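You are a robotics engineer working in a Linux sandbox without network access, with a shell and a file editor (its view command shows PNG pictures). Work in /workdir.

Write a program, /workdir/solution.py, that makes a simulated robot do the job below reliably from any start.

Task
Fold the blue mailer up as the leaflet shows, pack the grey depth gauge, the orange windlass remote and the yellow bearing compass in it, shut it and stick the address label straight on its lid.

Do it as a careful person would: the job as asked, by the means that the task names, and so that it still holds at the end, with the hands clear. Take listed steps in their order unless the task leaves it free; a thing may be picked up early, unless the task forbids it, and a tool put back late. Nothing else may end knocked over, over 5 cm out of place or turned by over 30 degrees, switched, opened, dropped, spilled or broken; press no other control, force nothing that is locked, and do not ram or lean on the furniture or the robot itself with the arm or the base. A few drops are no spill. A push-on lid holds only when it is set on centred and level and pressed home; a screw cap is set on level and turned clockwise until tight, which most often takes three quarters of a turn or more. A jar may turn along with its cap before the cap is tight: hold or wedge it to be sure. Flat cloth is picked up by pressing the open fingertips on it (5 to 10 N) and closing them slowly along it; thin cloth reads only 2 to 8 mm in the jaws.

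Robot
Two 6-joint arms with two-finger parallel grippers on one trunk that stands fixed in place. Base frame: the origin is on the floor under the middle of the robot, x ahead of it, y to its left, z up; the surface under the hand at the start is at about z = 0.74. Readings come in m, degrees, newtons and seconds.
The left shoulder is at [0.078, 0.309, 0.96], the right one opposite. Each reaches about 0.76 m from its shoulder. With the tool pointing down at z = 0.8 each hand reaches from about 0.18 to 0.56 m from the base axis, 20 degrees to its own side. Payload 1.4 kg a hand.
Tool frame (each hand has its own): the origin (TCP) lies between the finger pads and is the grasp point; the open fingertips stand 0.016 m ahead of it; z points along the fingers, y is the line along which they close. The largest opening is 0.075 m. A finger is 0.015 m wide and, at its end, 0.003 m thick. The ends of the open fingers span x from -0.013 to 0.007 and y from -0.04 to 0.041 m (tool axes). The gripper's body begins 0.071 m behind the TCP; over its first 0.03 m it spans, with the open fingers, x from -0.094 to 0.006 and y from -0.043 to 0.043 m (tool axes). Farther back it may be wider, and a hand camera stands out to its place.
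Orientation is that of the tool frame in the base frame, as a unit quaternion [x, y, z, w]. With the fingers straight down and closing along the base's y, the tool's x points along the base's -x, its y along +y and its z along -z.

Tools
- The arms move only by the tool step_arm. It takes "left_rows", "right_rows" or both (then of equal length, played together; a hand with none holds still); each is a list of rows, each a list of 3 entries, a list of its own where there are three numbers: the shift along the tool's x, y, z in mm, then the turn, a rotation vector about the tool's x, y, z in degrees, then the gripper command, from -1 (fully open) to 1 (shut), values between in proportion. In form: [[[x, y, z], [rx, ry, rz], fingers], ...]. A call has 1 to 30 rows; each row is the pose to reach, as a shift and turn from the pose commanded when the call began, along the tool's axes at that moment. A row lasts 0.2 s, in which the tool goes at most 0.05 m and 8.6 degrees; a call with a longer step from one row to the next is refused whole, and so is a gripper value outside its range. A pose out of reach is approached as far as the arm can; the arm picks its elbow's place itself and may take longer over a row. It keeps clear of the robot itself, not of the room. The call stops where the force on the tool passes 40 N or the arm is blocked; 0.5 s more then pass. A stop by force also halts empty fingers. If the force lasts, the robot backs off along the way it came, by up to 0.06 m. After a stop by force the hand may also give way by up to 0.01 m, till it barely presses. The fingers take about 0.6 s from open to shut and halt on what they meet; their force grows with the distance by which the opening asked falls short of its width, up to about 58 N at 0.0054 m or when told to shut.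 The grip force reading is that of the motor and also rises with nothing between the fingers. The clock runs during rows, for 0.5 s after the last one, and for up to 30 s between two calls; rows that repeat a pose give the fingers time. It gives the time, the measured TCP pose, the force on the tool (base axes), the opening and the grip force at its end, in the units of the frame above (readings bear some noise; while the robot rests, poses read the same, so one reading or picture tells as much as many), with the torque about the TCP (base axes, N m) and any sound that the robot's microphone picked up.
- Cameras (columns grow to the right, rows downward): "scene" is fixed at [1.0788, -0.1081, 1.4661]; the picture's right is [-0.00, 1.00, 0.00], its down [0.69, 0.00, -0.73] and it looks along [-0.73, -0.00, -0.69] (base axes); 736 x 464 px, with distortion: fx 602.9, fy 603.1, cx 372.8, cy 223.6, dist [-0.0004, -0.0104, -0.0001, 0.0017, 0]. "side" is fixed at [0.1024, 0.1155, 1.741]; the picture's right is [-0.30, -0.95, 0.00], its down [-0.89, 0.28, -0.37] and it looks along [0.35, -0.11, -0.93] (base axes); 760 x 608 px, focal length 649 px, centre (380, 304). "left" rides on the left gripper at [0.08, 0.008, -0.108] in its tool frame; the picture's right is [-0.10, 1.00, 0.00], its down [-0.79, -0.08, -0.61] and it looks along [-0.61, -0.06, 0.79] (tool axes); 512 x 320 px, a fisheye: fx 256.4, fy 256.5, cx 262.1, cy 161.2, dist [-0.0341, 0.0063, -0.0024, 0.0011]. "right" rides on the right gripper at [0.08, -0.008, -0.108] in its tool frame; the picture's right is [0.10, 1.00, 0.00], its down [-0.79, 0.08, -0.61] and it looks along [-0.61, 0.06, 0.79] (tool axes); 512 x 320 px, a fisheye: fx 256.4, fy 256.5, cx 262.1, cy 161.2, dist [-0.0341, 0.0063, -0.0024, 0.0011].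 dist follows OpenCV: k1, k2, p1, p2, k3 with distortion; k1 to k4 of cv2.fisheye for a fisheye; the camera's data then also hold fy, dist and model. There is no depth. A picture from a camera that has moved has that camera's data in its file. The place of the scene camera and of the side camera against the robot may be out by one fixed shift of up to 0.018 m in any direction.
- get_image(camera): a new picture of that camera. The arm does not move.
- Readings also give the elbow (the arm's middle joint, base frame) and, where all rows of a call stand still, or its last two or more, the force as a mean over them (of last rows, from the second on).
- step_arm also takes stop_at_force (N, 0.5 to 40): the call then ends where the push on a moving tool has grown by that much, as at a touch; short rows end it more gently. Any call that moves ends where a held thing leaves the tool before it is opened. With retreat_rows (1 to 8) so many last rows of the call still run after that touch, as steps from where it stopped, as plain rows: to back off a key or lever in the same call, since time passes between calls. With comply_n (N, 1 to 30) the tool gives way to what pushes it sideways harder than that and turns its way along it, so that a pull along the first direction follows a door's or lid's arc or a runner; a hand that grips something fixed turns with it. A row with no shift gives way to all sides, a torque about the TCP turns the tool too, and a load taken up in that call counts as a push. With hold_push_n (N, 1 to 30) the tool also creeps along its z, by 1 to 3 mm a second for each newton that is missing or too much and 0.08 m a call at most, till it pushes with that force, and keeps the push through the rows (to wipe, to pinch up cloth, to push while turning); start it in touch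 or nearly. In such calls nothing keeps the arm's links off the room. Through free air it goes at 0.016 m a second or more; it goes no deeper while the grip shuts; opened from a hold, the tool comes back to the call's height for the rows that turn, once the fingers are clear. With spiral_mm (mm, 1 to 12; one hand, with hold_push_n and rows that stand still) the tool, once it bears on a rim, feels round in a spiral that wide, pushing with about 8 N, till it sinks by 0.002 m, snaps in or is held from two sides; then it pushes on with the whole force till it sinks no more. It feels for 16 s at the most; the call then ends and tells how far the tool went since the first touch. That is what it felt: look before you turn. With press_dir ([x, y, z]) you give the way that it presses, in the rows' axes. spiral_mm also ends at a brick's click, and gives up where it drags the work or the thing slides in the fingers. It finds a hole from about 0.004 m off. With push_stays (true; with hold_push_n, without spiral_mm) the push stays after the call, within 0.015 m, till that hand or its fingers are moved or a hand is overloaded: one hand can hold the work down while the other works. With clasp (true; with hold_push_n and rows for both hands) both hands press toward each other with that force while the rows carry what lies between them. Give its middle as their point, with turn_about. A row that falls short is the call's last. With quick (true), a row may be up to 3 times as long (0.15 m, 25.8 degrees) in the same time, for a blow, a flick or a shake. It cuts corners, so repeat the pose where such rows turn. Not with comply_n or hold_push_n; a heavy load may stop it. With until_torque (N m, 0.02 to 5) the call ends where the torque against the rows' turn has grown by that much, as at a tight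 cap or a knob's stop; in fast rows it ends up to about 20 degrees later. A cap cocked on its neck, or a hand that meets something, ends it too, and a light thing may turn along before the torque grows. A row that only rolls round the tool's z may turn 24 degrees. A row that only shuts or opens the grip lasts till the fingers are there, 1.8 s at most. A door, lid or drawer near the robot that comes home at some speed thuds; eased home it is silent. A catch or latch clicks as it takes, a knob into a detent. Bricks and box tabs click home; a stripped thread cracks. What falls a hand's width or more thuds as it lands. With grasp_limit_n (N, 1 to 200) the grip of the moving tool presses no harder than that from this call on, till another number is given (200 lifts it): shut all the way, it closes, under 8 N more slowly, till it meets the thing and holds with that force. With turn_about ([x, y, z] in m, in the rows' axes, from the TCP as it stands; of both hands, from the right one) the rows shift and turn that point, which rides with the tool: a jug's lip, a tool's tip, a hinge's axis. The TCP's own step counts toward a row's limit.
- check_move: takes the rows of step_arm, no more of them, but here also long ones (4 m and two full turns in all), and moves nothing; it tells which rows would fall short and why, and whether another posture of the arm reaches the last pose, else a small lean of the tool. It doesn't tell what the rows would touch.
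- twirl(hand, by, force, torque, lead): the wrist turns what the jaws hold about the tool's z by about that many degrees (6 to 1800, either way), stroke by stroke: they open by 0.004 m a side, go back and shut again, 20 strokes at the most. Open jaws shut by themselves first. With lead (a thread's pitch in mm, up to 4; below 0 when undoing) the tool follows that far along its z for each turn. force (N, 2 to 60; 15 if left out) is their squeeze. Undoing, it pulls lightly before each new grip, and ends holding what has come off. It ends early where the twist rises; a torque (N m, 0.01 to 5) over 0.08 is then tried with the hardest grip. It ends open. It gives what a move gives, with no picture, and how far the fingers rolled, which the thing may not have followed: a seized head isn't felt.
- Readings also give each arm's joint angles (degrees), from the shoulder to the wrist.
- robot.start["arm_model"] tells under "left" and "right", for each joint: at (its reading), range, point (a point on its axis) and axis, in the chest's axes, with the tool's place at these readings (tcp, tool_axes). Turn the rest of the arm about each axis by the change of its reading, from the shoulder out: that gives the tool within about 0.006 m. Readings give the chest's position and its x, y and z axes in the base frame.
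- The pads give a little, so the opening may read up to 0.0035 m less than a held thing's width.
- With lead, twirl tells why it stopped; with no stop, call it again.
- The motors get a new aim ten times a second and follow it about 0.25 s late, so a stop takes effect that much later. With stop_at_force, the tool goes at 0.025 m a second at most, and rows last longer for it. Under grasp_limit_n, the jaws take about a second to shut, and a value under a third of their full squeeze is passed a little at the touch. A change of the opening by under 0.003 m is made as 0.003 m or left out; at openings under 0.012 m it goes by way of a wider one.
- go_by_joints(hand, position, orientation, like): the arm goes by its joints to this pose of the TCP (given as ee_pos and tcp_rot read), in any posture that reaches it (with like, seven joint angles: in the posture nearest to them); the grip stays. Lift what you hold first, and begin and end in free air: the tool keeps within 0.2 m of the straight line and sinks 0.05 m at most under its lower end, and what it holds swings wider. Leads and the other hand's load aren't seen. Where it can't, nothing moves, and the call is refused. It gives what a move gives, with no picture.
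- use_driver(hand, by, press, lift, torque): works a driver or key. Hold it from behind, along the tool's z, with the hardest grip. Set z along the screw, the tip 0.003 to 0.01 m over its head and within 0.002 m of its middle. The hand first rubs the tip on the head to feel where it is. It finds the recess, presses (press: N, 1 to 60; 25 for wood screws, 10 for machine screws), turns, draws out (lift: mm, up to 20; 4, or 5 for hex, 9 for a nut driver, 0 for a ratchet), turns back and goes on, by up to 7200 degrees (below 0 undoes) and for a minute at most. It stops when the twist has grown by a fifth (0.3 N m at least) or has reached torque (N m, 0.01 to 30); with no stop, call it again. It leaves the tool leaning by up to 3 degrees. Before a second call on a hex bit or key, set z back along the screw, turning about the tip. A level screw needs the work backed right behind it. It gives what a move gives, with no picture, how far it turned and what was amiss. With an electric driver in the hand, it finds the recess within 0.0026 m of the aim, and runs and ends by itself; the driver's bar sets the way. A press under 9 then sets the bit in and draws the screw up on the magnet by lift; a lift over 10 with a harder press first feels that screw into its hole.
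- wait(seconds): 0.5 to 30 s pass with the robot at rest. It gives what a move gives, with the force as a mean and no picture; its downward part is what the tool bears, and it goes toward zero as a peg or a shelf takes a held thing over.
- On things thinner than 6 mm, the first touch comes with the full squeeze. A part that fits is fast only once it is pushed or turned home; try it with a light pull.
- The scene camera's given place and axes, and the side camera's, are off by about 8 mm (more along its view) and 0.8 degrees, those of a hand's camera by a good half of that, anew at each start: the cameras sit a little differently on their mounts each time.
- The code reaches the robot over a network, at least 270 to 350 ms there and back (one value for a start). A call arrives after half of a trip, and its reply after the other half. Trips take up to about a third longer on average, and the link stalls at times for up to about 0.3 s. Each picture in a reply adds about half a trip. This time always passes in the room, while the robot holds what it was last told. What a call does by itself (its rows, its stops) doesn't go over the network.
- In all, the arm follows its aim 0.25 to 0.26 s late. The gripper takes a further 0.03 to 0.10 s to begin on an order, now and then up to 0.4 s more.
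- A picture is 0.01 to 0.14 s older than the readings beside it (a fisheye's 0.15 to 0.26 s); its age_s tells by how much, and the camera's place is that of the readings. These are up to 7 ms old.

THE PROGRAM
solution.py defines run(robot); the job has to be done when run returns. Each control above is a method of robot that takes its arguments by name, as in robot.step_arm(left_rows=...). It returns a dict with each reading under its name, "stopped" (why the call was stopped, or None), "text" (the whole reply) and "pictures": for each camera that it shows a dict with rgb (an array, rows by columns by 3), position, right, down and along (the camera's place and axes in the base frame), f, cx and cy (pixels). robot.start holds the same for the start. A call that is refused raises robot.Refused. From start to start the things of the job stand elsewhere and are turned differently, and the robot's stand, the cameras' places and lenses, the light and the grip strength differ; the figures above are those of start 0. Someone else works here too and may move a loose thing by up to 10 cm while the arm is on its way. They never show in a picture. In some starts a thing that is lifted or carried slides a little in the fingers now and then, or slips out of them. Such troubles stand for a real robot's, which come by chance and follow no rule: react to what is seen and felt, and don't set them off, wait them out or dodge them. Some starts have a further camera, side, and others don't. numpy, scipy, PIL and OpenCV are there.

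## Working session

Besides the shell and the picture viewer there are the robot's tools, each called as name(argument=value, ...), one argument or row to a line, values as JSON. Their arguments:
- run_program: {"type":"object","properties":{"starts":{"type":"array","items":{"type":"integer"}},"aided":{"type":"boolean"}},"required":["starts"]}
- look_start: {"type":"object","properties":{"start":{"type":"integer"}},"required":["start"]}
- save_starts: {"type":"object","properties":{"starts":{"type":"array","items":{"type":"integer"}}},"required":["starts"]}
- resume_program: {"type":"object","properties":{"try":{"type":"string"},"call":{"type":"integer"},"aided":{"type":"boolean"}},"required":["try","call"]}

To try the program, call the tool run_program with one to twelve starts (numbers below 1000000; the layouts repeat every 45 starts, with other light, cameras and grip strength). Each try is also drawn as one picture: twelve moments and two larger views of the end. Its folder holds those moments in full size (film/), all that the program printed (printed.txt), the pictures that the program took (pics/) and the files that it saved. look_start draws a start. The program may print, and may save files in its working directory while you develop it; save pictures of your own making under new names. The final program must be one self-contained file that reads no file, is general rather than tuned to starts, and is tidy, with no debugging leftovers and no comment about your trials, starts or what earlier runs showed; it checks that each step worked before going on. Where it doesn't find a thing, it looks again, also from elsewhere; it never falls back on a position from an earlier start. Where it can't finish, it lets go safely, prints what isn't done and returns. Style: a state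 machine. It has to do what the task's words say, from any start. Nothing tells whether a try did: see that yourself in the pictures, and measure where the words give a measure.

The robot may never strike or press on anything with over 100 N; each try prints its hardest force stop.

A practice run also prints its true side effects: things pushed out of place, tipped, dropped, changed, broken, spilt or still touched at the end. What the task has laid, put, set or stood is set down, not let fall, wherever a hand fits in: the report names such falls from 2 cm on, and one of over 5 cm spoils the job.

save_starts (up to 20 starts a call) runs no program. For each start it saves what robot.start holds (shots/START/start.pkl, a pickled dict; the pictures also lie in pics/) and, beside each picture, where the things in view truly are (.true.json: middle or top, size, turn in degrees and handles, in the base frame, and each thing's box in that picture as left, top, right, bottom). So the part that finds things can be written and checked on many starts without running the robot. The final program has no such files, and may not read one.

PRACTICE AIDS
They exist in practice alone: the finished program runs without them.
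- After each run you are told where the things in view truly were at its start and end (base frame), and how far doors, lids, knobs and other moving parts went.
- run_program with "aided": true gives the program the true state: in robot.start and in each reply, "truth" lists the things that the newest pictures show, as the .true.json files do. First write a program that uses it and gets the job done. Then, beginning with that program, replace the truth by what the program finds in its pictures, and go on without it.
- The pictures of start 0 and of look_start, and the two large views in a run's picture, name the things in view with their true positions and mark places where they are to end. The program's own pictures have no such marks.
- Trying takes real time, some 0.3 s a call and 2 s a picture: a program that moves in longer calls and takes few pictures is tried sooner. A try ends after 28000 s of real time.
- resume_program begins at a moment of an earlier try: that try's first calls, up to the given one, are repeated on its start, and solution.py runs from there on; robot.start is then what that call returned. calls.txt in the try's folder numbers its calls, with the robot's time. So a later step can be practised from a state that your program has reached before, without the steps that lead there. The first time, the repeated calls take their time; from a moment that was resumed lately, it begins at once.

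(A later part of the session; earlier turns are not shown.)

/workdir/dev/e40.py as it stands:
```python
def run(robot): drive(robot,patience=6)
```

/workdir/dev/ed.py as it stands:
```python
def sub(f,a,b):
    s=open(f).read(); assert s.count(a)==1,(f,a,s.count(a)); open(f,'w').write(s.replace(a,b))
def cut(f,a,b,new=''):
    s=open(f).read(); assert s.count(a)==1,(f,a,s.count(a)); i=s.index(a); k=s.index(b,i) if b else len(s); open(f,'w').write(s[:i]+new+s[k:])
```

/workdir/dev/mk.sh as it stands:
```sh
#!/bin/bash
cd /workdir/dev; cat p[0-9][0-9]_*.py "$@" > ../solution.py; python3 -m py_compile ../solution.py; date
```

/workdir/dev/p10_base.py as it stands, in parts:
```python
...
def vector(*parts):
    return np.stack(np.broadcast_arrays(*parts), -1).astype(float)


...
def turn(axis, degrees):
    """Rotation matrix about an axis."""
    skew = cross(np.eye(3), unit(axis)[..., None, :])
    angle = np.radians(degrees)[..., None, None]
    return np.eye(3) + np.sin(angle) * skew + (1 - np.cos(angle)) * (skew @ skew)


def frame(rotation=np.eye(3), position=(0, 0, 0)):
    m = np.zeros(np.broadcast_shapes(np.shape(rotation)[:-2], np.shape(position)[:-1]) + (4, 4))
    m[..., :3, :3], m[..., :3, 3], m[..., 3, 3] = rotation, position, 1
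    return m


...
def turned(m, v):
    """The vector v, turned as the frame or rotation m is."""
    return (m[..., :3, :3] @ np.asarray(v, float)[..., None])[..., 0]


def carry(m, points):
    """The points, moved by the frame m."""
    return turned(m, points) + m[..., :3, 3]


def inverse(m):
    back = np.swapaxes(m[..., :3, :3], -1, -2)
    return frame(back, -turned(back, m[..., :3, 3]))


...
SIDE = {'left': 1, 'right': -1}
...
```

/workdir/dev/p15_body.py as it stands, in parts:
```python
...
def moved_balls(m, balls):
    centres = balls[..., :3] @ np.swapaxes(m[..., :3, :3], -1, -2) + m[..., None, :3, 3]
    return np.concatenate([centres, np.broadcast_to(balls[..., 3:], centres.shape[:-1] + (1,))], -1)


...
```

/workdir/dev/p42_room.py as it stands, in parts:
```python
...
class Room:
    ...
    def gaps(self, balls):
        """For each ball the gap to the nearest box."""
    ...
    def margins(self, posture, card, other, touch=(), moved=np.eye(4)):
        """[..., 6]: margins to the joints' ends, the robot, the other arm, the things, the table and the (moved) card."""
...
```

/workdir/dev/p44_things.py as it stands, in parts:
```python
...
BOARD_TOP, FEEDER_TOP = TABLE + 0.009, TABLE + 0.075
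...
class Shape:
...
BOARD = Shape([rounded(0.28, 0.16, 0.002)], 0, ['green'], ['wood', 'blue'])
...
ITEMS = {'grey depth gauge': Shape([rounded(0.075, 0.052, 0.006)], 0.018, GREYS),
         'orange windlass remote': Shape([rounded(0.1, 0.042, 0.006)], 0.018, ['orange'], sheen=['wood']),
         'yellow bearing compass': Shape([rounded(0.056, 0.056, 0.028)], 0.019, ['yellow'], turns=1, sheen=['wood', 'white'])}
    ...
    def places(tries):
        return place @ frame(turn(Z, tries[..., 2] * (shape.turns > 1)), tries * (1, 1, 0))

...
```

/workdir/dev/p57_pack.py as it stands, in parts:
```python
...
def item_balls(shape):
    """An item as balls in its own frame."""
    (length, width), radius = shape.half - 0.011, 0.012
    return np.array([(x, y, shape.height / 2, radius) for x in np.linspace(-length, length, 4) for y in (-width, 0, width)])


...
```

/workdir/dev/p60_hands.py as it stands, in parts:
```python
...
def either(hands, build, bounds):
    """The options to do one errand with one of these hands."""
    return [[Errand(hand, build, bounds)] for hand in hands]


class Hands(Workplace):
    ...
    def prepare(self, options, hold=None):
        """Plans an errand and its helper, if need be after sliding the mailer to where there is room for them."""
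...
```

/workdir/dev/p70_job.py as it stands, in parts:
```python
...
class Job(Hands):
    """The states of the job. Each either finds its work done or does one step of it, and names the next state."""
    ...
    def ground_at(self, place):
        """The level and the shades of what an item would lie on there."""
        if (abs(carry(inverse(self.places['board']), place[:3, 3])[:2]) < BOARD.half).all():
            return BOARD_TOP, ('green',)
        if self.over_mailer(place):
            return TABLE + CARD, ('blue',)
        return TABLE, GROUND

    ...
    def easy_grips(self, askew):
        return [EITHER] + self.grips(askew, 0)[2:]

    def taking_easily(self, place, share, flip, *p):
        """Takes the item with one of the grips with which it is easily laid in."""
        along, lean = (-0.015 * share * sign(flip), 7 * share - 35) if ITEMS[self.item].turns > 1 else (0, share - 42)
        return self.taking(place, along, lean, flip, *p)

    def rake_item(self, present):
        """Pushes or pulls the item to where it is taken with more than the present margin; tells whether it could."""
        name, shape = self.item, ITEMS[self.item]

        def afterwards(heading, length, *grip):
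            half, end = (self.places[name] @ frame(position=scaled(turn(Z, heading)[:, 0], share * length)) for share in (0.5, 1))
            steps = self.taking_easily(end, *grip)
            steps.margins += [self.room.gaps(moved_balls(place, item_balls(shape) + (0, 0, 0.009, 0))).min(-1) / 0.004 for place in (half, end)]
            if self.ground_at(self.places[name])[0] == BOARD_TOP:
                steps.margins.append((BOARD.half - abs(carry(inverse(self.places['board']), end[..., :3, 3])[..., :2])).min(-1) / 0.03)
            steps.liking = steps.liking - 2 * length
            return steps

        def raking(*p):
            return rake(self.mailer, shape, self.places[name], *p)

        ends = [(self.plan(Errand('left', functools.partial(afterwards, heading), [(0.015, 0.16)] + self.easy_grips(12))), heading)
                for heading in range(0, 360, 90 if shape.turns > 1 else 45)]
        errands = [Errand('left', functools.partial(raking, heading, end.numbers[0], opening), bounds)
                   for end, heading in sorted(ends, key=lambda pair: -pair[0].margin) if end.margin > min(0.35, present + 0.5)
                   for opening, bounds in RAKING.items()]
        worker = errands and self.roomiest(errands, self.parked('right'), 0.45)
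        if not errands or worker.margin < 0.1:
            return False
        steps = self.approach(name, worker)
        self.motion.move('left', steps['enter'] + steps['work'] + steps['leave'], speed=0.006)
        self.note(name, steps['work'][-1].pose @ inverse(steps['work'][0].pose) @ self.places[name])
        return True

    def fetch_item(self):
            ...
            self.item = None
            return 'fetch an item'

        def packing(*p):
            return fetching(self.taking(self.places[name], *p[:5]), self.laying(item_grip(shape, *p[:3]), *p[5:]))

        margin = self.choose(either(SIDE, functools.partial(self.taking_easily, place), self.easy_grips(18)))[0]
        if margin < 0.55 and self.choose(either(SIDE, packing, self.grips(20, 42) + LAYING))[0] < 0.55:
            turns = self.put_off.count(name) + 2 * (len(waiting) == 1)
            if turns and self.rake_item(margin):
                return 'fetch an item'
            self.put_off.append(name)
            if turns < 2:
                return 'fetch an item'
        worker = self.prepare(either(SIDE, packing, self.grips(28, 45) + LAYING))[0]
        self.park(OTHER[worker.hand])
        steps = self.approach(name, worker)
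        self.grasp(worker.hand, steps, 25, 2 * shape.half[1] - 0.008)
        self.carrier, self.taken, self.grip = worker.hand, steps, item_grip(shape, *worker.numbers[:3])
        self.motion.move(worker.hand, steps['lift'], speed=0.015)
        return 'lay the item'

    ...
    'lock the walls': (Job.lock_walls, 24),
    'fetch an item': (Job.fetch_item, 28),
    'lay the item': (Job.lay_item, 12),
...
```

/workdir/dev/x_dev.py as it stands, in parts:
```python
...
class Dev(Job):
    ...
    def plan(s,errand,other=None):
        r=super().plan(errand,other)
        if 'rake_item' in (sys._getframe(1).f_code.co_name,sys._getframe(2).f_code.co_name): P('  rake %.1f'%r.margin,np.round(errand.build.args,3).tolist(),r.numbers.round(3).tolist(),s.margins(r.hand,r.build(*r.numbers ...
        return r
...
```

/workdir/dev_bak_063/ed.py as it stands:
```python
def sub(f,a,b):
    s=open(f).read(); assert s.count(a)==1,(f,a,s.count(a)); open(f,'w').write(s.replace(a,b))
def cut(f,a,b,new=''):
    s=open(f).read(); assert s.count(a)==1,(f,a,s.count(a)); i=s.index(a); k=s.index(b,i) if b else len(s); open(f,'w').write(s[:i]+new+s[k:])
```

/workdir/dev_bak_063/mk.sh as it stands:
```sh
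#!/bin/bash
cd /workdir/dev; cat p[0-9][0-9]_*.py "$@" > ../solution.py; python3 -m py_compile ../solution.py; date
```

```bash
cd /workdir/dev; export OMP_NUM_THREADS=1 OPENBLAS_NUM_THREADS=1; python3 - <<'EOF'
from ed import *
cut('p70_job.py','''    def rake_item(self''','''        def raking(*p):''','''    def rake_item(self, least, detour=0.0):
        """Pushes or pulls the item to where it can be taken with the least margin, if need be after a further push of
        up to detour sideways; tells whether there was a way to."""
        name, shape = self.item, ITEMS[self.item]

        def afterwards(heading, length, aside, *grip):
            stops = [self.places[name] @ frame(position=turned(turn(Z, heading), vector(on * length, off * aside, 0)))
                     for on, off in ((0.5, 0), (1, 0), (1, 0.5), (1, 1))]
            steps = self.taking_easily(stops[-1], *grip)
            for stop in stops:
                steps.margins.append(self.room.gaps(moved_balls(stop, item_balls(shape) + (0, 0, 0.009, 0))).min(-1) / 0.004)
                if self.ground_at(self.places[name])[0] == BOARD_TOP:
                    steps.margins.append((BOARD.half - abs(carry(inverse(self.places['board']), stop[..., :3, 3])[..., :2])).min(-1) / 0.03)
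            steps.liking = steps.liking - 2 * (length + abs(aside))
            return steps

''')
sub('p70_job.py','[(0.015, 0.16)] + self.easy_grips(12))), heading)','ways + self.easy_grips(12))), heading)')
sub('p70_job.py','''        ends = [(self.plan(''','''        ways = [(0.015, 0.16), (-detour, detour)]
        ends = [(self.plan(''')
sub('p70_job.py','if end.margin > min(0.35, present + 0.5)','if end.margin > least')
sub('p70_job.py','if turns and self.rake_item(margin):','if (turns and self.rake_item(0.35)) or (turns > 1 and self.rake_item(min(0.35, margin + 0.4), 0.16)):')
EOF
timeout 500 python3 dry.py "[33,13,4,36,17,44]" 'fold the lid flaps' x; cut -c1-170 dry/33.txt | grep -v "^#" | head -70
```

```text
33 fold the lid flaps calls 70 slides 0 cpu 37 []
13 fold the lid flaps calls 70 slides 1 cpu 37 []
4 fold the lid flaps calls 53 slides 0 cpu 22 []
36 fold the lid flaps calls 55 slides 0 cpu 22 []
17 fold the lid flaps calls 56 slides 0 cpu 23 []
44 fold the lid flaps calls 46 slides 0 cpu 13 []
edge 0.27
  choose -2.8 l [1.0, 0.365, 18.0, 8.0] [-1.8  2.   2.  -2.8  1.7  2.   2. ] 0s
  choose -1.6 l [0.015, 22.669, -0.677, 20.0, 8.0, 1.683, -114.831] [-1.   2.   2.  -1.6  2.  -1.6  1.8] 2s
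  choose -0.5 l [1.0, -0.982, -18.0, 8.0] [-0.5  2.   2.  -0.3  2.   2.   3.3] 0s
  choose -0.0 l [-0.02, -13.849, 0.67, 10.632, 1.684, -1.306, -19.679] [ 0.1  2.   2.  -0.   2.   0.   3.7] 2s
  choose 0.9 l [0.631, 0.237, 65.582, -0.003]  0s
  choose 0.9 l [0.0, -44.126, 0.089, 117.081, -0.045, -9.498, -18.086]  1s
  choose -2.8 l [1.0, 0.495, 18.0, 8.0] [-1.8  2.   2.  -2.8  1.7  2.   2. ] 0s
  choose -1.6 l [0.015, 17.082, -0.038, 19.96, 8.0, -1.98, -65.63] [-1.6  2.   2.  -1.1  1.9 -1.6  1.8] 2s
  rake -2.1 [0] [0.068, 0.0, -1.0, 0.445, 12.0, 8.0] [-2.1  2.   2.  -1.8  1.9  2.   2.4  1.5  1.6  1.5  0.5  1.5  0.5  1.5  0.5]
  rake -3.1 [90] [0.015, 0.0, 0.916, 0.827, 12.0, 8.0] [-3.1  2.   2.  -3.1  1.4  2.   2.4  1.5  1.6  1.5  1.3  1.5  1.3  1.5  1.3]
  rake -2.8 [180] [0.029, 0.0, 1.0, 0.535, 12.0, 8.0] [-2.   2.   2.  -2.8  1.7  2.   2.4  1.5  1.8  1.5  1.6  1.5  1.6  1.5  1.6]
  rake -3.0 [270] [0.157, 0.0, 0.978, -0.99, -10.426, 0.428] [ 0.8  2.   2.   0.8  2.   1.6  2.4 -3.   2.4  1.5  2.3  1.5  2.3  1.5  2.3]
  choose -0.5 l [1.0, -0.757, -18.0, 8.0] [-0.5  2.   2.  -0.3  2.   2.   3.3] 0s
  choose -0.0 l [-0.02, -13.967, 0.465, 8.849, 2.364, -8.264, -21.346] [ 0.2  2.   2.  -0.   1.9  0.   3.8] 2s
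  rake 0.3 [0] [0.074, 0.0, 0.89, 0.843, 8.416, 1.308] [0.4 2.  2.  0.3 2.  2.  3.8 1.5 1.5 1.5 0.3 1.5 0.3 1.5 0.3]
  rake -2.6 [90] [0.015, 0.0, 1.0, 0.613, 12.0, 2.36] [ 1.4  2.   2.  -2.6  2.   2.   3.6  1.5  2.6  1.5  2.6  1.5  2.6  1.5  2.6]
  rake -0.2 [180] [0.042, 0.0, 1.0, -0.282, -12.0, 7.464] [ 0.   2.   2.  -0.2  2.   2.   3.6  1.5  1.9  1.   1.2  1.   1.2  1.   1.2]
  rake 0.1 [270] [0.057, 0.0, 1.0, -0.501, -11.969, 3.057] [0.1 2.  2.  0.5 2.  2.  3.6 1.5 2.7 1.5 2.6 1.5 2.6 1.5 2.6]
  choose -2.8 l [1.0, 0.237, 18.0, 8.0] [-1.8  2.   2.  -2.8  1.7  2.   2. ] 0s
  choose -1.7 l [0.006, 16.817, -0.291, 19.902, 8.0, -7.015, -19.355] [-1.4  2.   2.  -1.7  1.9 -1.7  1.8] 1s
  rake -2.0 [0] [0.065, 0.0, -1.0, 0.252, 12.0, 8.0] [-2.   2.   2.  -2.   2.   2.   2.4  1.5  1.7  1.5  0.6  1.5  0.6  1.5  0.6]
  rake -3.1 [90] [0.015, 0.0, 0.919, 0.34, 12.0, 8.0] [-3.1  2.   2.  -3.1  1.4  2.   2.4  1.5  1.6  1.5  1.3  1.5  1.3  1.5  1.3]
  rake -2.8 [180] [0.029, 0.0, 1.0, 0.916, 12.0, 8.0] [-2.   2.   2.  -2.8  1.7  2.   2.4  1.5  1.8  1.5  1.6  1.5  1.6  1.5  1.6]
  rake -3.0 [270] [0.155, 0.0, 0.874, -0.113, -11.416, -0.093] [ 0.7  2.   2.   0.9  2.   1.6  2.4 -3.   2.4  1.5  2.3  1.5  2.3  1.5  2.3]
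  rake -0.3 [0] [0.092, -0.136, -1.0, 0.088, 1.409, -0.049] [ 2.6  2.   2.  -0.2  2.   2.   2.8  1.5  1.2  1.5 -0.3 -0.3 -0.2  1.5 -0.1]
  rake -2.8 [90] [0.015, -0.04, -0.67, 0.627, 12.0, 8.0] [-2.8  2.   2.  -2.8  1.7  2.   2.4  1.5  1.6  1.5  1.3  1.5  1.4  1.5  1.4]
  rake -3.0 [180] [0.022, 0.16, 0.746, -0.714, -9.472, 0.057] [ 0.9  2.   2.   0.9  2.   1.7  2.5  1.5  1.8  1.5  1.8 -3.   1.7  1.5  1.6]
  rake -1.8 [270] [0.031, 0.075, -0.885, 0.52, 6.081, 4.561] [-1.8  2.   2.  -1.6  2.   2.   2.7  1.5  2.4  1.5  2.5  1.4  1.6  1.4  0.3]
  rake -3.1 [0.0, 0.092, 0.03] [0.861, 8.0, -8.0, -30.145] [-3.1  2.   2.  -3.1  2.   2. ]
  rake 0.8 [0.0, 0.092, 0.0] [-1.0, -90.0, -10.799, -45.0] [0.8 2.  2.  0.8 2.  2. ]
  choose -1.9 l [-1.0, 0.653, 18.0, 8.0] [-1.9  2.   2.   0.5  2.   2.   2. ] 0s
  choose -0.8 l [0.004, 31.011, -0.122, 19.138, 7.733, 11.249, -128.839] [-0.8  2.   2.  -0.7  1.5 -0.8  1.9] 2s
  rake -2.7 [0] [0.015, 0.0, -0.797, 0.683, 12.0, 8.0] [-2.7  2.   2.   0.7  1.8  2.   2.4  1.5  1.5  1.5  1.5]
  rake -3.3 [90] [0.015, 0.0, -1.0, 1.0, 12.0, 8.0] [-3.3  2.   2.  -0.3  1.7  2.   2.4  1.5  1.5  1.5  1.5]
  rake -2.0 [180] [0.027, 0.0, -1.0, 0.896, 12.0, 8.0] [-2.   2.   2.  -2.   2.   2.   2.4  1.5  1.5  1.5  1.5]
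  rake -0.3 [270] [0.136, 0.0, 1.0, 0.262, 0.564, 0.369] [ 1.6  2.   2.   0.7  2.   2.   2.9 -0.3  1.5  1.5  1.5]
  rake 0.9 [0] [0.015, -0.106, -0.758, 0.87, 2.883, 0.786] [0.9 2.  2.  1.  2.  2.  2.8 1.5 1.5 1.5 1.5]
  rake -2.9 [90] [0.015, 0.05, -0.318, 1.0, 12.0, 8.0] [-2.9  2.   2.  -2.8  1.6  2.   2.4  1.5  1.5  1.5  1.5]
  rake -1.6 [180] [0.154, 0.053, 0.369, -0.756, -11.811, 8.0] [-0.8  2.   2.  -1.1  2.   2.   2.4  1.5 -0.9 -1.3 -1.6]
  rake -0.2 [270] [0.128, 0.024, -0.677, 0.603, 3.701, 0.375] [ 2.   2.   2.   1.6  2.   2.   2.8 -0.2 -0.1  1.5  1.5]
  rake -1.8 [0.0, 0.015, 0.03] [-0.472, 8.0, 8.0, 37.908] [-1.8  2.   2.  -1.8  1.3  2. ]
  rake 0.9 [0.0, 0.015, 0.0] [0.032, -31.938, -31.58, 8.502] [1.6 2.  2.  0.9 2.  2. ]
  choose -2.1 l [-1.0, 0.577, 18.0, 8.0] [-2.1  2.   2.   0.5  1.9  2.   2. ] 0s
  choose -0.8 l [-0.006, 32.288, -0.828, 18.425, 7.146, 1.333, -164.062] [-0.8  2.   2.  -0.8  1.6 -0.8  1.9] 1s
  rake -2.9 [0] [0.015, 0.0, -1.0, 0.942, 12.0, 8.0] [-2.9  2.   2.   0.4  1.8  2.   2.4  1.6  2.4  2.4  2.4]
  rake -3.5 [90] [0.015, 0.0, -1.0, 1.0, 12.0, 8.0] [-3.5  2.   2.   0.4  1.7  2.   2.4  1.5  1.5  1.5  1.5]
  rake -2.0 [180] [0.041, 0.0, -1.0, 0.99, 12.0, 8.0] [-2.   2.   2.  -1.9  1.9  2.   2.4  1.5  1.5  1.5  1.5]
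  rake 0.9 [270] [0.106, 0.0, -0.75, 0.143, 2.696, 0.857] [0.9 2.  2.  1.  2.  2.  2.8 1.5 1.5 1.5 1.5]
  rake -1.1 [270.0, 0.106, 0.03] [-0.219, -8.0, 8.0, -50.0] [-1.1  2.   2.   0.2  1.5  2. ]
  rake 0.7 [270.0, 0.106, 0.0] [0.811, 77.898, -52.695, -20.332] [0.7 2.  2.  0.7 2.  2. ]
  choose 1.0 l [-0.744, 0.498, 2.841, 1.172]  0s
  choose 0.9 l [-0.013, -28.342, 0.563, 7.015, 3.083, 11.517, -44.79]  1s
  choose -0.5 l [1.0, -0.287, -18.0, 8.0] [-0.5  2.   2.  -0.3  2.   2.   3.3] 0s
  choose -0.0 l [-0.02, -13.812, 0.37, -2.786, 3.132, 0.32, -83.639] [ 0.  2.  2. -0.  2.  0.  4.] 1s
  rake 0.3 [0] [0.073, 0.0, 0.897, 0.924, 11.291, 2.095] [0.8 2.  2.  0.3 2.  2.  3.7 1.5 1.5 1.5 0.3 1.5 0.3 1.5 0.3]
  rake -2.0 [90] [0.015, 0.0, 1.0, -0.489, -12.0, 8.0] [-2.   2.   2.  -0.7  2.   2.   3.6  1.5  2.6  1.5  2.6  1.5  2.6  1.5  2.6]
  rake -2.6 [180] [0.02, 0.0, 1.0, 0.276, 11.031, -0.001] [ 1.9  2.   2.  -2.6  2.   2.   3.7  1.5  2.3  1.5  1.9  1.5  1.9  1.5  1.9]
  rake 0.1 [270] [0.055, 0.0, 1.0, -0.447, -12.0, 3.345] [0.1 2.  2.  0.4 2.  2.  3.6 1.5 2.7 1.5 2.6 1.5 2.6 1.5 2.6]
  rake 0.3 [0] [0.073, -0.016, 0.875, 0.152, 7.968, 2.002] [1.4 2.  2.  0.3 2.  2.  3.8 1.5 1.5 1.5 0.3 1.5 0.3 1.5 0.3]
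  rake 0.3 [90] [0.015, -0.075, 0.869, 1.0, 9.639, 4.245] [0.3 2.  2.  0.3 2.  2.  3.8 1.5 2.6 1.5 2.6 1.5 1.5 1.5 0.3]
  rake 0.6 [180] [0.042, 0.049, 0.911, -0.453, -12.0, 1.434] [0.6 2.  2.  0.7 2.  2.  3.6 1.5 1.9 1.2 1.2 1.5 1.3 1.5 1.3]
  rake 0.6 [270] [0.054, -0.043, 1.0, -0.081, -11.964, 2.081] [0.6 2.  2.  0.6 2.  2.  3.6 1.5 2.7 1.5 2.6 1.5 2.  1.5 1.3]
  rake 0.7 [180.0, 0.042, 0.03] [0.495, -4.78, 8.0, 21.341] [0.7 2.  2.  0.9 2.  2. ]
  choose 0.1 l [1.0, -0.493, -18.0, 5.303] [0.1 2.  2.  0.1 2.  2.  3.3] 0s
  choose 0.2 l [0.02, -21.802, -0.985, -18.478, 4.578, 0.07, 119.31] [0.2 2.  2.  0.2 2.  1.2 3.3] 2s
  rake 0.3 [0] [0.114, 0.0, 0.874, 0.242, 11.504, 1.899] [0.8 2.  2.  0.3 2.  2.  3.7 1.5 2.2 1.5 0.3 1.5 0.3 1.5 0.3]
  rake -0.6 [90] [0.015, 0.0, 1.0, -0.888, -12.0, 8.0] [-0.6  2.   2.  -0.3  2.   2.   3.6  1.1  1.2  0.9  1.2  0.9  1.2  0.9  1.2]
  rake -2.6 [180] [0.015, 0.0, 1.0, 0.536, 11.586, 0.004] [ 2.3  2.   2.  -2.6  2.   2.   3.7 -0.6  1.  -2.5  0.7 -2.5  0.7 -2.5  0.7]
  rake 0.6 [270] [0.046, 0.0, 1.0, -0.466, -12.0, 1.642] [0.6 2.  2.  0.7 2.  2.  3.6 1.5 1.3 1.5 1.3 1.5 1.3 1.5 1.3]
```

```bash
cd /workdir/dev; export OMP_NUM_THREADS=1 OPENBLAS_NUM_THREADS=1; python3 - <<'EOF'
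from ed import *
cut('p70_job.py','''            turns = self.put_off.count(name)''','''        worker = self.prepare(either(SIDE, packing''','''            turns = self.put_off.count(name) + 3 * (len(waiting) == 1)
            least = 0.35 if turns < 3 else np.clip(margin + 0.3, 0.05, 0.35)
            if any(self.rake_item(least, detour) for detour in (0, 0.16)[:turns]):
                return 'fetch an item'
            self.put_off.append(name)
            if turns < 3:
                return 'fetch an item'
''')
sub('p70_job.py','def rake_item(self, least, detour=0.0):','def rake_item(self, least, detour):')
sub('p70_job.py',"(Job.fetch_item, 28)","(Job.fetch_item, 34)")
EOF
timeout 570 python3 dry.py "[33,13,4,36,17,44,0,1,3,12,14,16,26,30,32,37]" 'fold the lid flaps' x; for i in 33 13 4 36 17 44 0 1 3 12 14 16 26 30 32 37; do echo $i $(grep -c "^#.*fetch" dry/$i.txt) $(grep -E "^  rake [0-9.]+ \[[0-9.]+, " dry/$i.txt | awk '$2>0.1{print $2 $3 $4 $5}'); done
```

```text
33 fold the lid flaps calls 56 slides 0 cpu 33 []
13 fold the lid flaps calls 64 slides 0 cpu 35 []
4 fold the lid flaps calls 53 slides 0 cpu 23 []
36 fold the lid flaps calls 55 slides 0 cpu 23 []
17 fold the lid flaps calls 56 slides 0 cpu 23 []
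44 fold the lid flaps calls 46 slides 0 cpu 12 []
0 fold the lid flaps calls 41 slides 0 cpu 9 []
1 fold the lid flaps calls 46 slides 0 cpu 13 []
3 fold the lid flaps calls 40 slides 0 cpu 7 []
12 fold the lid flaps calls 48 slides 0 cpu 13 []
14 fold the lid flaps calls 51 slides 1 cpu 17 []
16 fold the lid flaps calls 41 slides 0 cpu 8 []
26 fold the lid flaps calls 41 slides 0 cpu 9 []
30 fold the lid flaps calls 48 slides 0 cpu 14 []
32 fold the lid flaps calls 47 slides 0 cpu 14 []
37 fold the lid flaps calls 41 slides 0 cpu 8 []
33 14 1.1[270.0,0.05,0.03] 0.7[270.0,0.16,0.03]
13 15 0.9[180.0,0.044,0.03] 1.1[270.0,0.045,0.03] 0.9[270.0,0.146,0.03]
4 12 1.1[270.0,0.053,0.03] 0.7[270.0,0.13,0.03]
36 12 1.2[270.0,0.082,0.03] 0.9[270.0,0.16,0.0]
17 12 1.1[270.0,0.057,0.03] 0.7[270.0,0.153,0.03]
44 9 0.9[270.0,0.109,0.03]
0 7
1 9 1.2[270.0,0.07,0.03]
3 7
12 9 1.2[270.0,0.106,0.03]
14 8
16 7
26 7
30 9 1.2[270.0,0.096,0.03]
32 9 1.2[270.0,0.06,0.03]
37 7
```

```bash
cd /workdir/dev; ./mk.sh x_dev.py e40.py
```

```text
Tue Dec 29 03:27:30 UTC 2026
```

run_program(
  starts=[33,13,12,20,15,16,18,21,22,24,25,27],
  aided=true,
)

```text
start 33: the program ran to its end; ended at 2389 s after 1157 calls; force stops 1, the hardest at 40 N; side effects: none; picture: runs/072_start33/film.png
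truly, at the start (base frame, m): blue mailer middle [0.392, -0.214, 0.741], turned -71.0 degrees; grey depth gauge middle [0.671, 0.128, 0.758], turned -92.0 degrees; blue mailer inside top [0.396, -0.212, 0.743], turned -71.0 degrees; orange windlass remote middle [0.581, 0.126, 0.758], turned -85.0 degrees; yellow bearing compass middle [0.496, 0.124, 0.758], turned -89.0 degrees; address label middle [0.59, -0.473, 0.815], turned -87.0 degrees; blue mailer front wall middle [0.303, -0.245, 0.741], turned to 0.0 degrees (shut 90.0, open 0.0); blue mailer right front ear middle [0.346, -0.365, 0.741], turned to -0.0 degrees (shut 90.0, open 0.0); blue mailer left front ear middle [0.262, -0.124, 0.741], turned to -0.0 degrees (shut 90.0, open 0.0); blue mailer right outer wall middle [0.438, -0.343, 0.741], turned to 0.0 degrees (shut 90.0, open 0.0); blue mailer left outer wall middle [0.347, -0.084, 0.741], turned to 0.0 degrees (shut 90.0, open 0.0); blue mailer back wall middle [0.482, -0.182, 0.741], turned to -0.0 degrees (shut 90.0, open 0.0); blue mailer right wall top middle [0.45, -0.378, 0.741], turned to 0.0 degrees (shut 90.0, open 0.0); blue mailer left wall top middle [0.335, -0.05, 0.741], turned to 0.0 degrees (shut 90.0, open 0.0); blue mailer right back ear middle [0.523, -0.303, 0.741], turned to 0.0 degrees (shut 90.0, open 0.0); blue mailer right inner wall middle [0.462, -0.412, 0.741], turned to 0.0 degrees (shut 90.0, open 0.0)
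truly, at the end (base frame, m): blue mailer middle [0.356, -0.102, 0.741], turned -90.0 degrees; grey depth gauge middle [0.358, -0.051, 0.752], turned -5.0 degrees; blue mailer inside top [0.36, -0.102, 0.743], turned -90.0 degrees; orange windlass remote middle [0.359, -0.109, 0.752], turned -178.0 degrees; address label middle [0.353, -0.125, 0.808], turned -89.0 degrees; blue mailer right wall top middle [0.356, -0.203, 0.809], turned to 80.9 degrees (shut 90.0, open 0.0); blue mailer right outer wall middle [0.356, -0.206, 0.775], turned to 89.7 degrees (shut 90.0, open 0.0); blue mailer right lid wing middle [0.356, -0.194, 0.781], turned to 91.3 degrees (shut 90.0, open 0.0); blue mailer right inner wall middle [0.356, -0.199, 0.777], turned to 98.4 degrees (shut 90.0, open 0.0); blue mailer lid middle [0.356, -0.102, 0.806], turned to 91.2 degrees (shut 90.0, open 0.0); blue mailer front wall middle [0.294, -0.102, 0.775], turned to 89.4 degrees (shut 90.0, open 0.0); blue mailer tuck flap middle [0.297, -0.102, 0.774], turned to 88.4 degrees (shut 90.0, open 0.0); blue mailer back wall middle [0.416, -0.103, 0.775], turned to 91.0 degrees (shut 90.0, open 0.0); blue mailer left wall top middle [0.356, -0.002, 0.809], turned to 83.5 degrees (shut 90.0, open 0.0); label feeder middle [0.628, -0.471, 0.777], turned -87.0 degrees; blue mailer left lid wing middle [0.356, -0.011, 0.781], turned to 91.8 degrees (shut 90.0, open 0.0)
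truly, parts that move: blue mailer front wall turns from 90 (shut) to 0 (open) degrees: 0 at the start, 0 to 145.1 on the way, 89.4 at the end; blue mailer right front ear turns from 90 (shut) to 0 (open) degrees: -0 at the start, -13.7 to 146.8 on the way, 89.6 at the end; blue mailer left front ear turns from 90 (shut) to 0 (open) degrees: -0 at the start, -24.2 to 146.5 on the way, 89.5 at the end; blue mailer right outer wall turns from 90 (shut) to 0 (open) degrees: 0 at the start, -0.1 to 90.4 on the way, 89.7 at the end; blue mailer left outer wall turns from 90 (shut) to 0 (open) degrees: 0 at the start, 0 to 90.5 on the way, 89.6 at the end; blue mailer back wall turns from 90 (shut) to 0 (open) degrees: -0 at the start, -0 to 91.1 on the way, 91 at the end; blue mailer right wall top turns from 90 (shut) to 0 (open) degrees: 0 at the start, -1.5 to 99.4 on the way, 80.9 at the end; blue mailer left wall top turns from 90 (shut) to 0 (open) degrees: 0 at the start, -0.5 to 99 on the way, 83.5 at the end
END done 1157 t2389 cpu410 Rtop=81 Ltop=84 Rinner=98 Linner=96 lid=91 Lwing=92 tuck=88
466 lock the walls: stopped in row 3 (left hand): the force on the tool passed its limit a
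685 fetch an item: the orange windlass remote is not where it was
871 fetch an item: the grey depth gauge is not to be seen

start 13: the program ran to its end; ended at 1980 s after 976 calls; force stops 1, the hardest at 40 N; side effects: none; picture: runs/072_start13/film.png
truly, at the start (base frame, m): blue mailer middle [0.437, -0.214, 0.741], turned -68.0 degrees; grey depth gauge middle [0.661, 0.117, 0.758], turned -94.0 degrees; blue mailer inside top [0.44, -0.212, 0.743], turned -68.0 degrees; orange windlass remote middle [0.571, 0.118, 0.758], turned -87.0 degrees; yellow bearing compass middle [0.486, 0.12, 0.758], turned -91.0 degrees; address label middle [0.611, -0.441, 0.815], turned -124.0 degrees; blue mailer left front ear middle [0.302, -0.131, 0.741], turned to -0.0 degrees (shut 90.0, open 0.0); blue mailer front wall middle [0.349, -0.25, 0.741], turned to 0.0 degrees (shut 90.0, open 0.0); blue mailer left outer wall middle [0.385, -0.087, 0.741], turned to 0.0 degrees (shut 90.0, open 0.0); blue mailer left wall top middle [0.371, -0.053, 0.741], turned to 0.0 degrees (shut 90.0, open 0.0); blue mailer left inner wall middle [0.357, -0.019, 0.741], turned to 0.0 degrees (shut 90.0, open 0.0); blue mailer left back ear middle [0.475, -0.06, 0.741], turned to 0.0 degrees (shut 90.0, open 0.0); blue mailer right front ear middle [0.398, -0.367, 0.741], turned to -0.0 degrees (shut 90.0, open 0.0); blue mailer back wall middle [0.525, -0.178, 0.741], turned to -0.0 degrees (shut 90.0, open 0.0); blue mailer right outer wall middle [0.488, -0.341, 0.741], turned to 0.0 degrees (shut 90.0, open 0.0); blue mailer right wall top middle [0.502, -0.375, 0.741], turned to 0.0 degrees (shut 90.0, open 0.0)
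truly, at the end (base frame, m): blue mailer middle [0.374, -0.094, 0.741], turned -82.0 degrees; grey depth gauge middle [0.61, 0.19, 0.758], turned 21.0 degrees; blue mailer inside top [0.378, -0.094, 0.743], turned -82.0 degrees; orange windlass remote middle [0.378, -0.092, 0.752], turned -168.0 degrees; yellow bearing compass middle [0.391, -0.145, 0.752], turned -124.0 degrees; address label middle [0.611, -0.441, 0.815], turned -124.0 degrees; blue mailer right wall top middle [0.389, -0.193, 0.809], turned to 83.5 degrees (shut 90.0, open 0.0); blue mailer right front ear middle [0.355, -0.198, 0.774], turned to 89.5 degrees (shut 90.0, open 0.0); blue mailer right inner wall middle [0.388, -0.19, 0.776], turned to 95.9 degrees (shut 90.0, open 0.0); blue mailer right outer wall middle [0.389, -0.197, 0.775], turned to 89.6 degrees (shut 90.0, open 0.0); blue mailer right back ear middle [0.422, -0.188, 0.774], turned to 89.5 degrees (shut 90.0, open 0.0); blue mailer right lid wing middle [0.453, -0.201, 0.869], turned to 0.0 degrees (shut 90.0, open 0.0); blue mailer front wall middle [0.313, -0.103, 0.775], turned to 89.4 degrees (shut 90.0, open 0.0); blue mailer lid middle [0.436, -0.085, 0.868], turned to -0.3 degrees (shut 90.0, open 0.0); blue mailer back wall middle [0.435, -0.085, 0.775], turned to 89.7 degrees (shut 90.0, open 0.0); blue mailer tuck flap middle [0.437, -0.085, 0.958], turned to -0.0 degrees (shut 90.0, open 0.0)
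truly, parts that move: blue mailer left front ear turns from 90 (shut) to 0 (open) degrees: -0 at the start, -26.2 to 144.5 on the way, 89.6 at the end; blue mailer front wall turns from 90 (shut) to 0 (open) degrees: 0 at the start, 0 to 145.8 on the way, 89.4 at the end; blue mailer left outer wall turns from 90 (shut) to 0 (open) degrees: 0 at the start, 0 to 90.4 on the way, 89.7 at the end; blue mailer left wall top turns from 90 (shut) to 0 (open) degrees: 0 at the start, -0.4 to 99.4 on the way, 80.8 at the end; blue mailer left inner wall turns from 90 (shut) to 0 (open) degrees: 0 at the start, 0 to 109 on the way, 98.5 at the end; blue mailer left back ear turns from 90 (shut) to 0 (open) degrees: 0 at the start, 0 to 147.6 on the way, 89.6 at the end; blue mailer right front ear turns from 90 (shut) to 0 (open) degrees: -0 at the start, -26.2 to 147.2 on the way, 89.5 at the end; blue mailer back wall turns from 90 (shut) to 0 (open) degrees: -0 at the start, -0.1 to 90.8 on the way, 89.7 at the end
The grey depth gauge has slipped out of the fingers.
END fetch an item 976 t1979 cpu350 Ltop=81 Linner=98 Rtop=84 Rinner=96
195 crease the flaps: stopped in row 16 (right hand): the arm was blocked; the commanded pos
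290 fold the front: stopped in row 6 (right hand): the force on the tool passed its limit 
874 lay the item: stopped in row 20 (left hand): the held thing left the tool; the comma
897 fetch an item: there is no room for the hands
919 fetch an item: there is no room for the hands
947 fetch an item: there is no room for the hands
976 fetch an item: there is no room for the hands

start 12: the program ran to its end; ended at 2286 s after 1056 calls; force stops 1, the hardest at 40 N; side effects: grey depth gauge was let fall 2 cm into its place; picture: runs/072_start12/film.png
truly, at the start (base frame, m): blue mailer middle [0.344, -0.18, 0.741], turned -89.0 degrees; grey depth gauge middle [0.633, 0.177, 0.758], turned -94.0 degrees; blue mailer inside top [0.348, -0.18, 0.743], turned -89.0 degrees; orange windlass remote middle [0.543, 0.179, 0.758], turned -87.0 degrees; yellow bearing compass middle [0.458, 0.181, 0.758], turned -91.0 degrees; address label middle [0.524, -0.445, 0.815], turned -105.0 degrees; blue mailer front wall middle [0.249, -0.181, 0.741], turned to 0.0 degrees (shut 90.0, open 0.0); blue mailer left front ear middle [0.249, -0.054, 0.741], turned to -0.0 degrees (shut 90.0, open 0.0); blue mailer left outer wall middle [0.342, -0.043, 0.741], turned to 0.0 degrees (shut 90.0, open 0.0); blue mailer back wall middle [0.439, -0.179, 0.741], turned to -0.0 degrees (shut 90.0, open 0.0); blue mailer left wall top middle [0.342, -0.006, 0.741], turned to 0.0 degrees (shut 90.0, open 0.0); blue mailer left back ear middle [0.436, -0.052, 0.741], turned to 0.0 degrees (shut 90.0, open 0.0); blue mailer right front ear middle [0.252, -0.309, 0.741], turned to -0.0 degrees (shut 90.0, open 0.0); blue mailer right outer wall middle [0.346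, -0.317, 0.741], turned to 0.0 degrees (shut 90.0, open 0.0); blue mailer left inner wall middle [0.342, 0.03, 0.741], turned to 0.0 degrees (shut 90.0, open 0.0); blue mailer right back ear middle [0.439, -0.307, 0.741], turned to 0.0 degrees (shut 90.0, open 0.0)
truly, at the end (base frame, m): blue mailer middle [0.36, -0.045, 0.741], turned -90.0 degrees; grey depth gauge middle [0.361, 0.0, 0.752], turned -175.0 degrees; blue mailer inside top [0.364, -0.045, 0.743], turned -90.0 degrees; orange windlass remote middle [0.361, -0.052, 0.752], turned -179.0 degrees; yellow bearing compass middle [0.364, -0.103, 0.752], turned -97.0 degrees; address label middle [0.359, -0.063, 0.808], turned -91.0 degrees; blue mailer right wall top middle [0.36, -0.145, 0.809], turned to 80.8 degrees (shut 90.0, open 0.0); blue mailer right outer wall middle [0.36, -0.149, 0.775], turned to 89.7 degrees (shut 90.0, open 0.0); blue mailer right front ear middle [0.326, -0.145, 0.774], turned to 89.6 degrees (shut 90.0, open 0.0); blue mailer right inner wall middle [0.36, -0.141, 0.777], turned to 98.5 degrees (shut 90.0, open 0.0); blue mailer right lid wing middle [0.361, -0.136, 0.781], turned to 92.7 degrees (shut 90.0, open 0.0); blue mailer right back ear middle [0.394, -0.145, 0.773], turned to 89.6 degrees (shut 90.0, open 0.0); label feeder middle [0.56, -0.455, 0.777], turned -105.0 degrees; blue mailer left wall top middle [0.361, 0.055, 0.809], turned to 83.3 degrees (shut 90.0, open 0.0); blue mailer lid middle [0.361, -0.045, 0.806], turned to 91.1 degrees (shut 90.0, open 0.0); blue mailer left outer wall middle [0.361, 0.058, 0.775], turned to 89.6 degrees (shut 90.0, open 0.0)
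truly, parts that move: blue mailer front wall turns from 90 (shut) to 0 (open) degrees: 0 at the start, 0 to 146 on the way, 89.2 at the end; blue mailer left front ear turns from 90 (shut) to 0 (open) degrees: -0 at the start, -26.7 to 146.7 on the way, 89.5 at the end; blue mailer left outer wall turns from 90 (shut) to 0 (open) degrees: 0 at the start, 0 to 90.4 on the way, 89.6 at the end; blue mailer back wall turns from 90 (shut) to 0 (open) degrees: -0 at the start, -0 to 91.1 on the way, 91.1 at the end; blue mailer left wall top turns from 90 (shut) to 0 (open) degrees: 0 at the start, -0.4 to 98.2 on the way, 83.3 at the end; blue mailer left back ear turns from 90 (shut) to 0 (open) degrees: 0 at the start, 0 to 148.2 on the way, 89.6 at the end; blue mailer right front ear turns from 90 (shut) to 0 (open) degrees: -0 at the start, -26.7 to 146.3 on the way, 89.6 at the end; blue mailer right outer wall turns from 90 (shut) to 0 (open) degrees: 0 at the start, -0.1 to 90.4 on the way, 89.7 at the end
END done 1056 t2286 cpu336 Ltop=83 Linner=96 lid=91 Rtop=81 Rinner=98 Rwing=93 Lwing=92
333 fold the front: stopped in row 4 (right hand): the force on the tool passed its limit

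start 20: the program ran to its end; ended at 2020 s after 938 calls; force stops 1, the hardest at 42 N; side effects: none; picture: runs/072_start20/film.png
truly, at the start (base frame, m): blue mailer middle [0.293, -0.112, 0.741], turned -81.0 degrees; grey depth gauge middle [0.589, 0.168, 0.758], turned -95.0 degrees; blue mailer inside top [0.297, -0.112, 0.743], turned -81.0 degrees; orange windlass remote middle [0.499, 0.171, 0.758], turned -88.0 degrees; yellow bearing compass middle [0.414, 0.174, 0.758], turned -92.0 degrees; address label middle [0.45, -0.398, 0.815], turned -108.0 degrees; blue mailer right outer wall middle [0.316, -0.247, 0.741], turned to 0.0 degrees (shut 90.0, open 0.0); blue mailer right back ear middle [0.407, -0.223, 0.741], turned to 0.0 degrees (shut 90.0, open 0.0); blue mailer right wall top middle [0.322, -0.284, 0.741], turned to 0.0 degrees (shut 90.0, open 0.0); blue mailer right inner wall middle [0.328, -0.319, 0.741], turned to 0.0 degrees (shut 90.0, open 0.0); blue mailer right front ear middle [0.222, -0.253, 0.741], turned to -0.0 degrees (shut 90.0, open 0.0); blue mailer back wall middle [0.387, -0.097, 0.741], turned to -0.0 degrees (shut 90.0, open 0.0); blue mailer front wall middle [0.2, -0.128, 0.741], turned to 0.0 degrees (shut 90.0, open 0.0); blue mailer right lid wing middle [0.499, -0.197, 0.741], turned to 0.0 degrees (shut 90.0, open 0.0); blue mailer lid middle [0.479, -0.081, 0.741], turned to -0.0 degrees (shut 90.0, open 0.0); label feeder middle [0.486, -0.409, 0.777], turned -108.0 degrees
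truly, at the end (base frame, m): blue mailer middle [0.373, -0.169, 0.741], turned -101.0 degrees; grey depth gauge middle [0.395, -0.12, 0.76], turned 176.0 degrees; blue mailer inside top [0.377, -0.17, 0.743], turned -101.0 degrees; orange windlass remote middle [0.381, -0.168, 0.752], turned 176.0 degrees; yellow bearing compass middle [0.359, -0.219, 0.752], turned -168.0 degrees; address label middle [0.363, -0.191, 0.808], turned -101.0 degrees; blue mailer right wall top middle [0.354, -0.267, 0.809], turned to 80.4 degrees (shut 90.0, open 0.0); blue mailer right outer wall middle [0.354, -0.271, 0.775], turned to 89.7 degrees (shut 90.0, open 0.0); blue mailer right lid wing middle [0.356, -0.26, 0.781], turned to 89.1 degrees (shut 90.0, open 0.0); blue mailer right front ear middle [0.32, -0.261, 0.774], turned to 89.6 degrees (shut 90.0, open 0.0); blue mailer right inner wall middle [0.355, -0.264, 0.777], turned to 98.9 degrees (shut 90.0, open 0.0); blue mailer right back ear middle [0.387, -0.274, 0.773], turned to 89.6 degrees (shut 90.0, open 0.0); blue mailer lid middle [0.373, -0.169, 0.806], turned to 91.1 degrees (shut 90.0, open 0.0); label feeder middle [0.486, -0.409, 0.777], turned -108.0 degrees; blue mailer front wall middle [0.312, -0.158, 0.775], turned to 89.3 degrees (shut 90.0, open 0.0); blue mailer tuck flap middle [0.315, -0.158, 0.774], turned to 88.5 degrees (shut 90.0, open 0.0)
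truly, parts that move: blue mailer right outer wall turns from 90 (shut) to 0 (open) degrees: 0 at the start, 0 to 90.4 on the way, 89.7 at the end; blue mailer right back ear turns from 90 (shut) to 0 (open) degrees: 0 at the start, 0 to 147.6 on the way, 89.6 at the end; blue mailer right wall top turns from 90 (shut) to 0 (open) degrees: 0 at the start, -0.6 to 99.4 on the way, 80.4 at the end; blue mailer right inner wall turns from 90 (shut) to 0 (open) degrees: 0 at the start, 0 to 110.2 on the way, 98.9 at the end; blue mailer right front ear turns from 90 (shut) to 0 (open) degrees: -0 at the start, -18.3 to 146.8 on the way, 89.6 at the end; blue mailer back wall turns from 90 (shut) to 0 (open) degrees: -0 at the start, -0 to 91.1 on the way, 91.1 at the end; blue mailer front wall turns from 90 (shut) to 0 (open) degrees: 0 at the start, 0 to 149 on the way, 89.3 at the end; blue mailer right lid wing turns from 90 (shut) to 0 (open) degrees: 0 at the start, -1.2 to 155.8 on the way, 89.1 at the end
END done 938 t2020 cpu297 Rtop=80 Rinner=99 lid=91 Ltop=83 Linner=96 Lwing=92 tuck=88
176 crease the flaps: stopped in row 2 (left hand): the force on the tool passed its limit a

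start 15: the program ran to its end; ended at 1971 s after 943 calls; force stops 0; side effects: none; picture: runs/072_start15/film.png
truly, at the start (base frame, m): blue mailer middle [0.242, -0.06, 0.741], turned -91.0 degrees; grey depth gauge middle [0.408, 0.19, 0.758], turned 85.0 degrees; blue mailer inside top [0.246, -0.061, 0.743], turned -91.0 degrees; orange windlass remote middle [0.498, 0.188, 0.758], turned 92.0 degrees; yellow bearing compass middle [0.583, 0.186, 0.758], turned 89.0 degrees; address label middle [0.417, -0.497, 0.815], turned -68.0 degrees; blue mailer back wall middle [0.337, -0.062, 0.741], turned to -0.0 degrees (shut 90.0, open 0.0); blue mailer right back ear middle [0.333, -0.19, 0.741], turned to 0.0 degrees (shut 90.0, open 0.0); blue mailer right outer wall middle [0.239, -0.197, 0.741], turned to 0.0 degrees (shut 90.0, open 0.0); blue mailer lid middle [0.43, -0.064, 0.741], turned to -0.0 degrees (shut 90.0, open 0.0); blue mailer right lid wing middle [0.428, -0.181, 0.741], turned to 0.0 degrees (shut 90.0, open 0.0); blue mailer right wall top middle [0.238, -0.234, 0.741], turned to 0.0 degrees (shut 90.0, open 0.0); blue mailer right inner wall middle [0.237, -0.271, 0.741], turned to 0.0 degrees (shut 90.0, open 0.0); blue mailer front wall middle [0.147, -0.058, 0.741], turned to 0.0 degrees (shut 90.0, open 0.0); blue mailer right front ear middle [0.145, -0.186, 0.741], turned to -0.0 degrees (shut 90.0, open 0.0); blue mailer left back ear middle [0.338, 0.065, 0.741], turned to 0.0 degrees (shut 90.0, open 0.0)
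truly, at the end (base frame, m): blue mailer middle [0.385, -0.025, 0.741], turned -76.0 degrees; grey depth gauge middle [0.367, 0.026, 0.752], turned 16.0 degrees; blue mailer inside top [0.389, -0.024, 0.743], turned -76.0 degrees; orange windlass remote middle [0.391, -0.029, 0.752], turned 19.0 degrees; yellow bearing compass middle [0.41, -0.074, 0.752], turned 30.0 degrees; address label middle [0.39, -0.046, 0.808], turned -76.0 degrees; label feeder middle [0.452, -0.483, 0.777], turned -68.0 degrees; teal crew t-shirt middle [0.522, 0.406, 0.774], its own corners (two of the hem, then the upper outer ends) [[0.488, 0.295, 0.751], [0.579, 0.401, 0.746], [0.565, 0.414, 0.758], [0.448, 0.367, 0.745]], the middle of its top edge [0.551, 0.469, 0.749], 19% lying open; blue mailer right wall top middle [0.41, -0.122, 0.809], turned to 80.8 degrees (shut 90.0, open 0.0); blue mailer right front ear middle [0.376, -0.13, 0.774], turned to 89.6 degrees (shut 90.0, open 0.0); white washing basket middle [0.53, 0.398, 0.77], turned 0.0 degrees; blue mailer right outer wall middle [0.41, -0.125, 0.775], turned to 89.7 degrees (shut 90.0, open 0.0); blue mailer right inner wall middle [0.409, -0.118, 0.777], turned to 98.5 degrees (shut 90.0, open 0.0); blue mailer right lid wing middle [0.408, -0.113, 0.781], turned to 91.3 degrees (shut 90.0, open 0.0); blue mailer left wall top middle [0.361, 0.073, 0.809], turned to 82.1 degrees (shut 90.0, open 0.0); instrument board middle [0.493, 0.188, 0.744], turned 88.0 degrees
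truly, parts that move: blue mailer back wall turns from 90 (shut) to 0 (open) degrees: -0 at the start, -0.4 to 91.1 on the way, 91.1 at the end; blue mailer right back ear turns from 90 (shut) to 0 (open) degrees: 0 at the start, 0 to 150.2 on the way, 89.6 at the end; blue mailer right outer wall turns from 90 (shut) to 0 (open) degrees: 0 at the start, -0.1 to 90.4 on the way, 89.7 at the end; blue mailer lid turns from 90 (shut) to 0 (open) degrees: -0 at the start, -1.7 to 91.4 on the way, 91.1 at the end; blue mailer right lid wing turns from 90 (shut) to 0 (open) degrees: 0 at the start, -0.2 to 154.9 on the way, 91.3 at the end; blue mailer right wall top turns from 90 (shut) to 0 (open) degrees: 0 at the start, -0.6 to 99.6 on the way, 80.8 at the end; blue mailer right inner wall turns from 90 (shut) to 0 (open) degrees: 0 at the start, 0 to 108.5 on the way, 98.5 at the end; blue mailer front wall turns from 90 (shut) to 0 (open) degrees: 0 at the start, 0 to 147.1 on the way, 89.2 at the end
END done 943 t1971 cpu311 lid=91 Rtop=81 Rinner=98 Ltop=82 Linner=97 Lwing=92

start 16: the program ran to its end; ended at 2256 s after 1086 calls; force stops 1, the hardest at 40 N; side effects: none; picture: runs/072_start16/film.png
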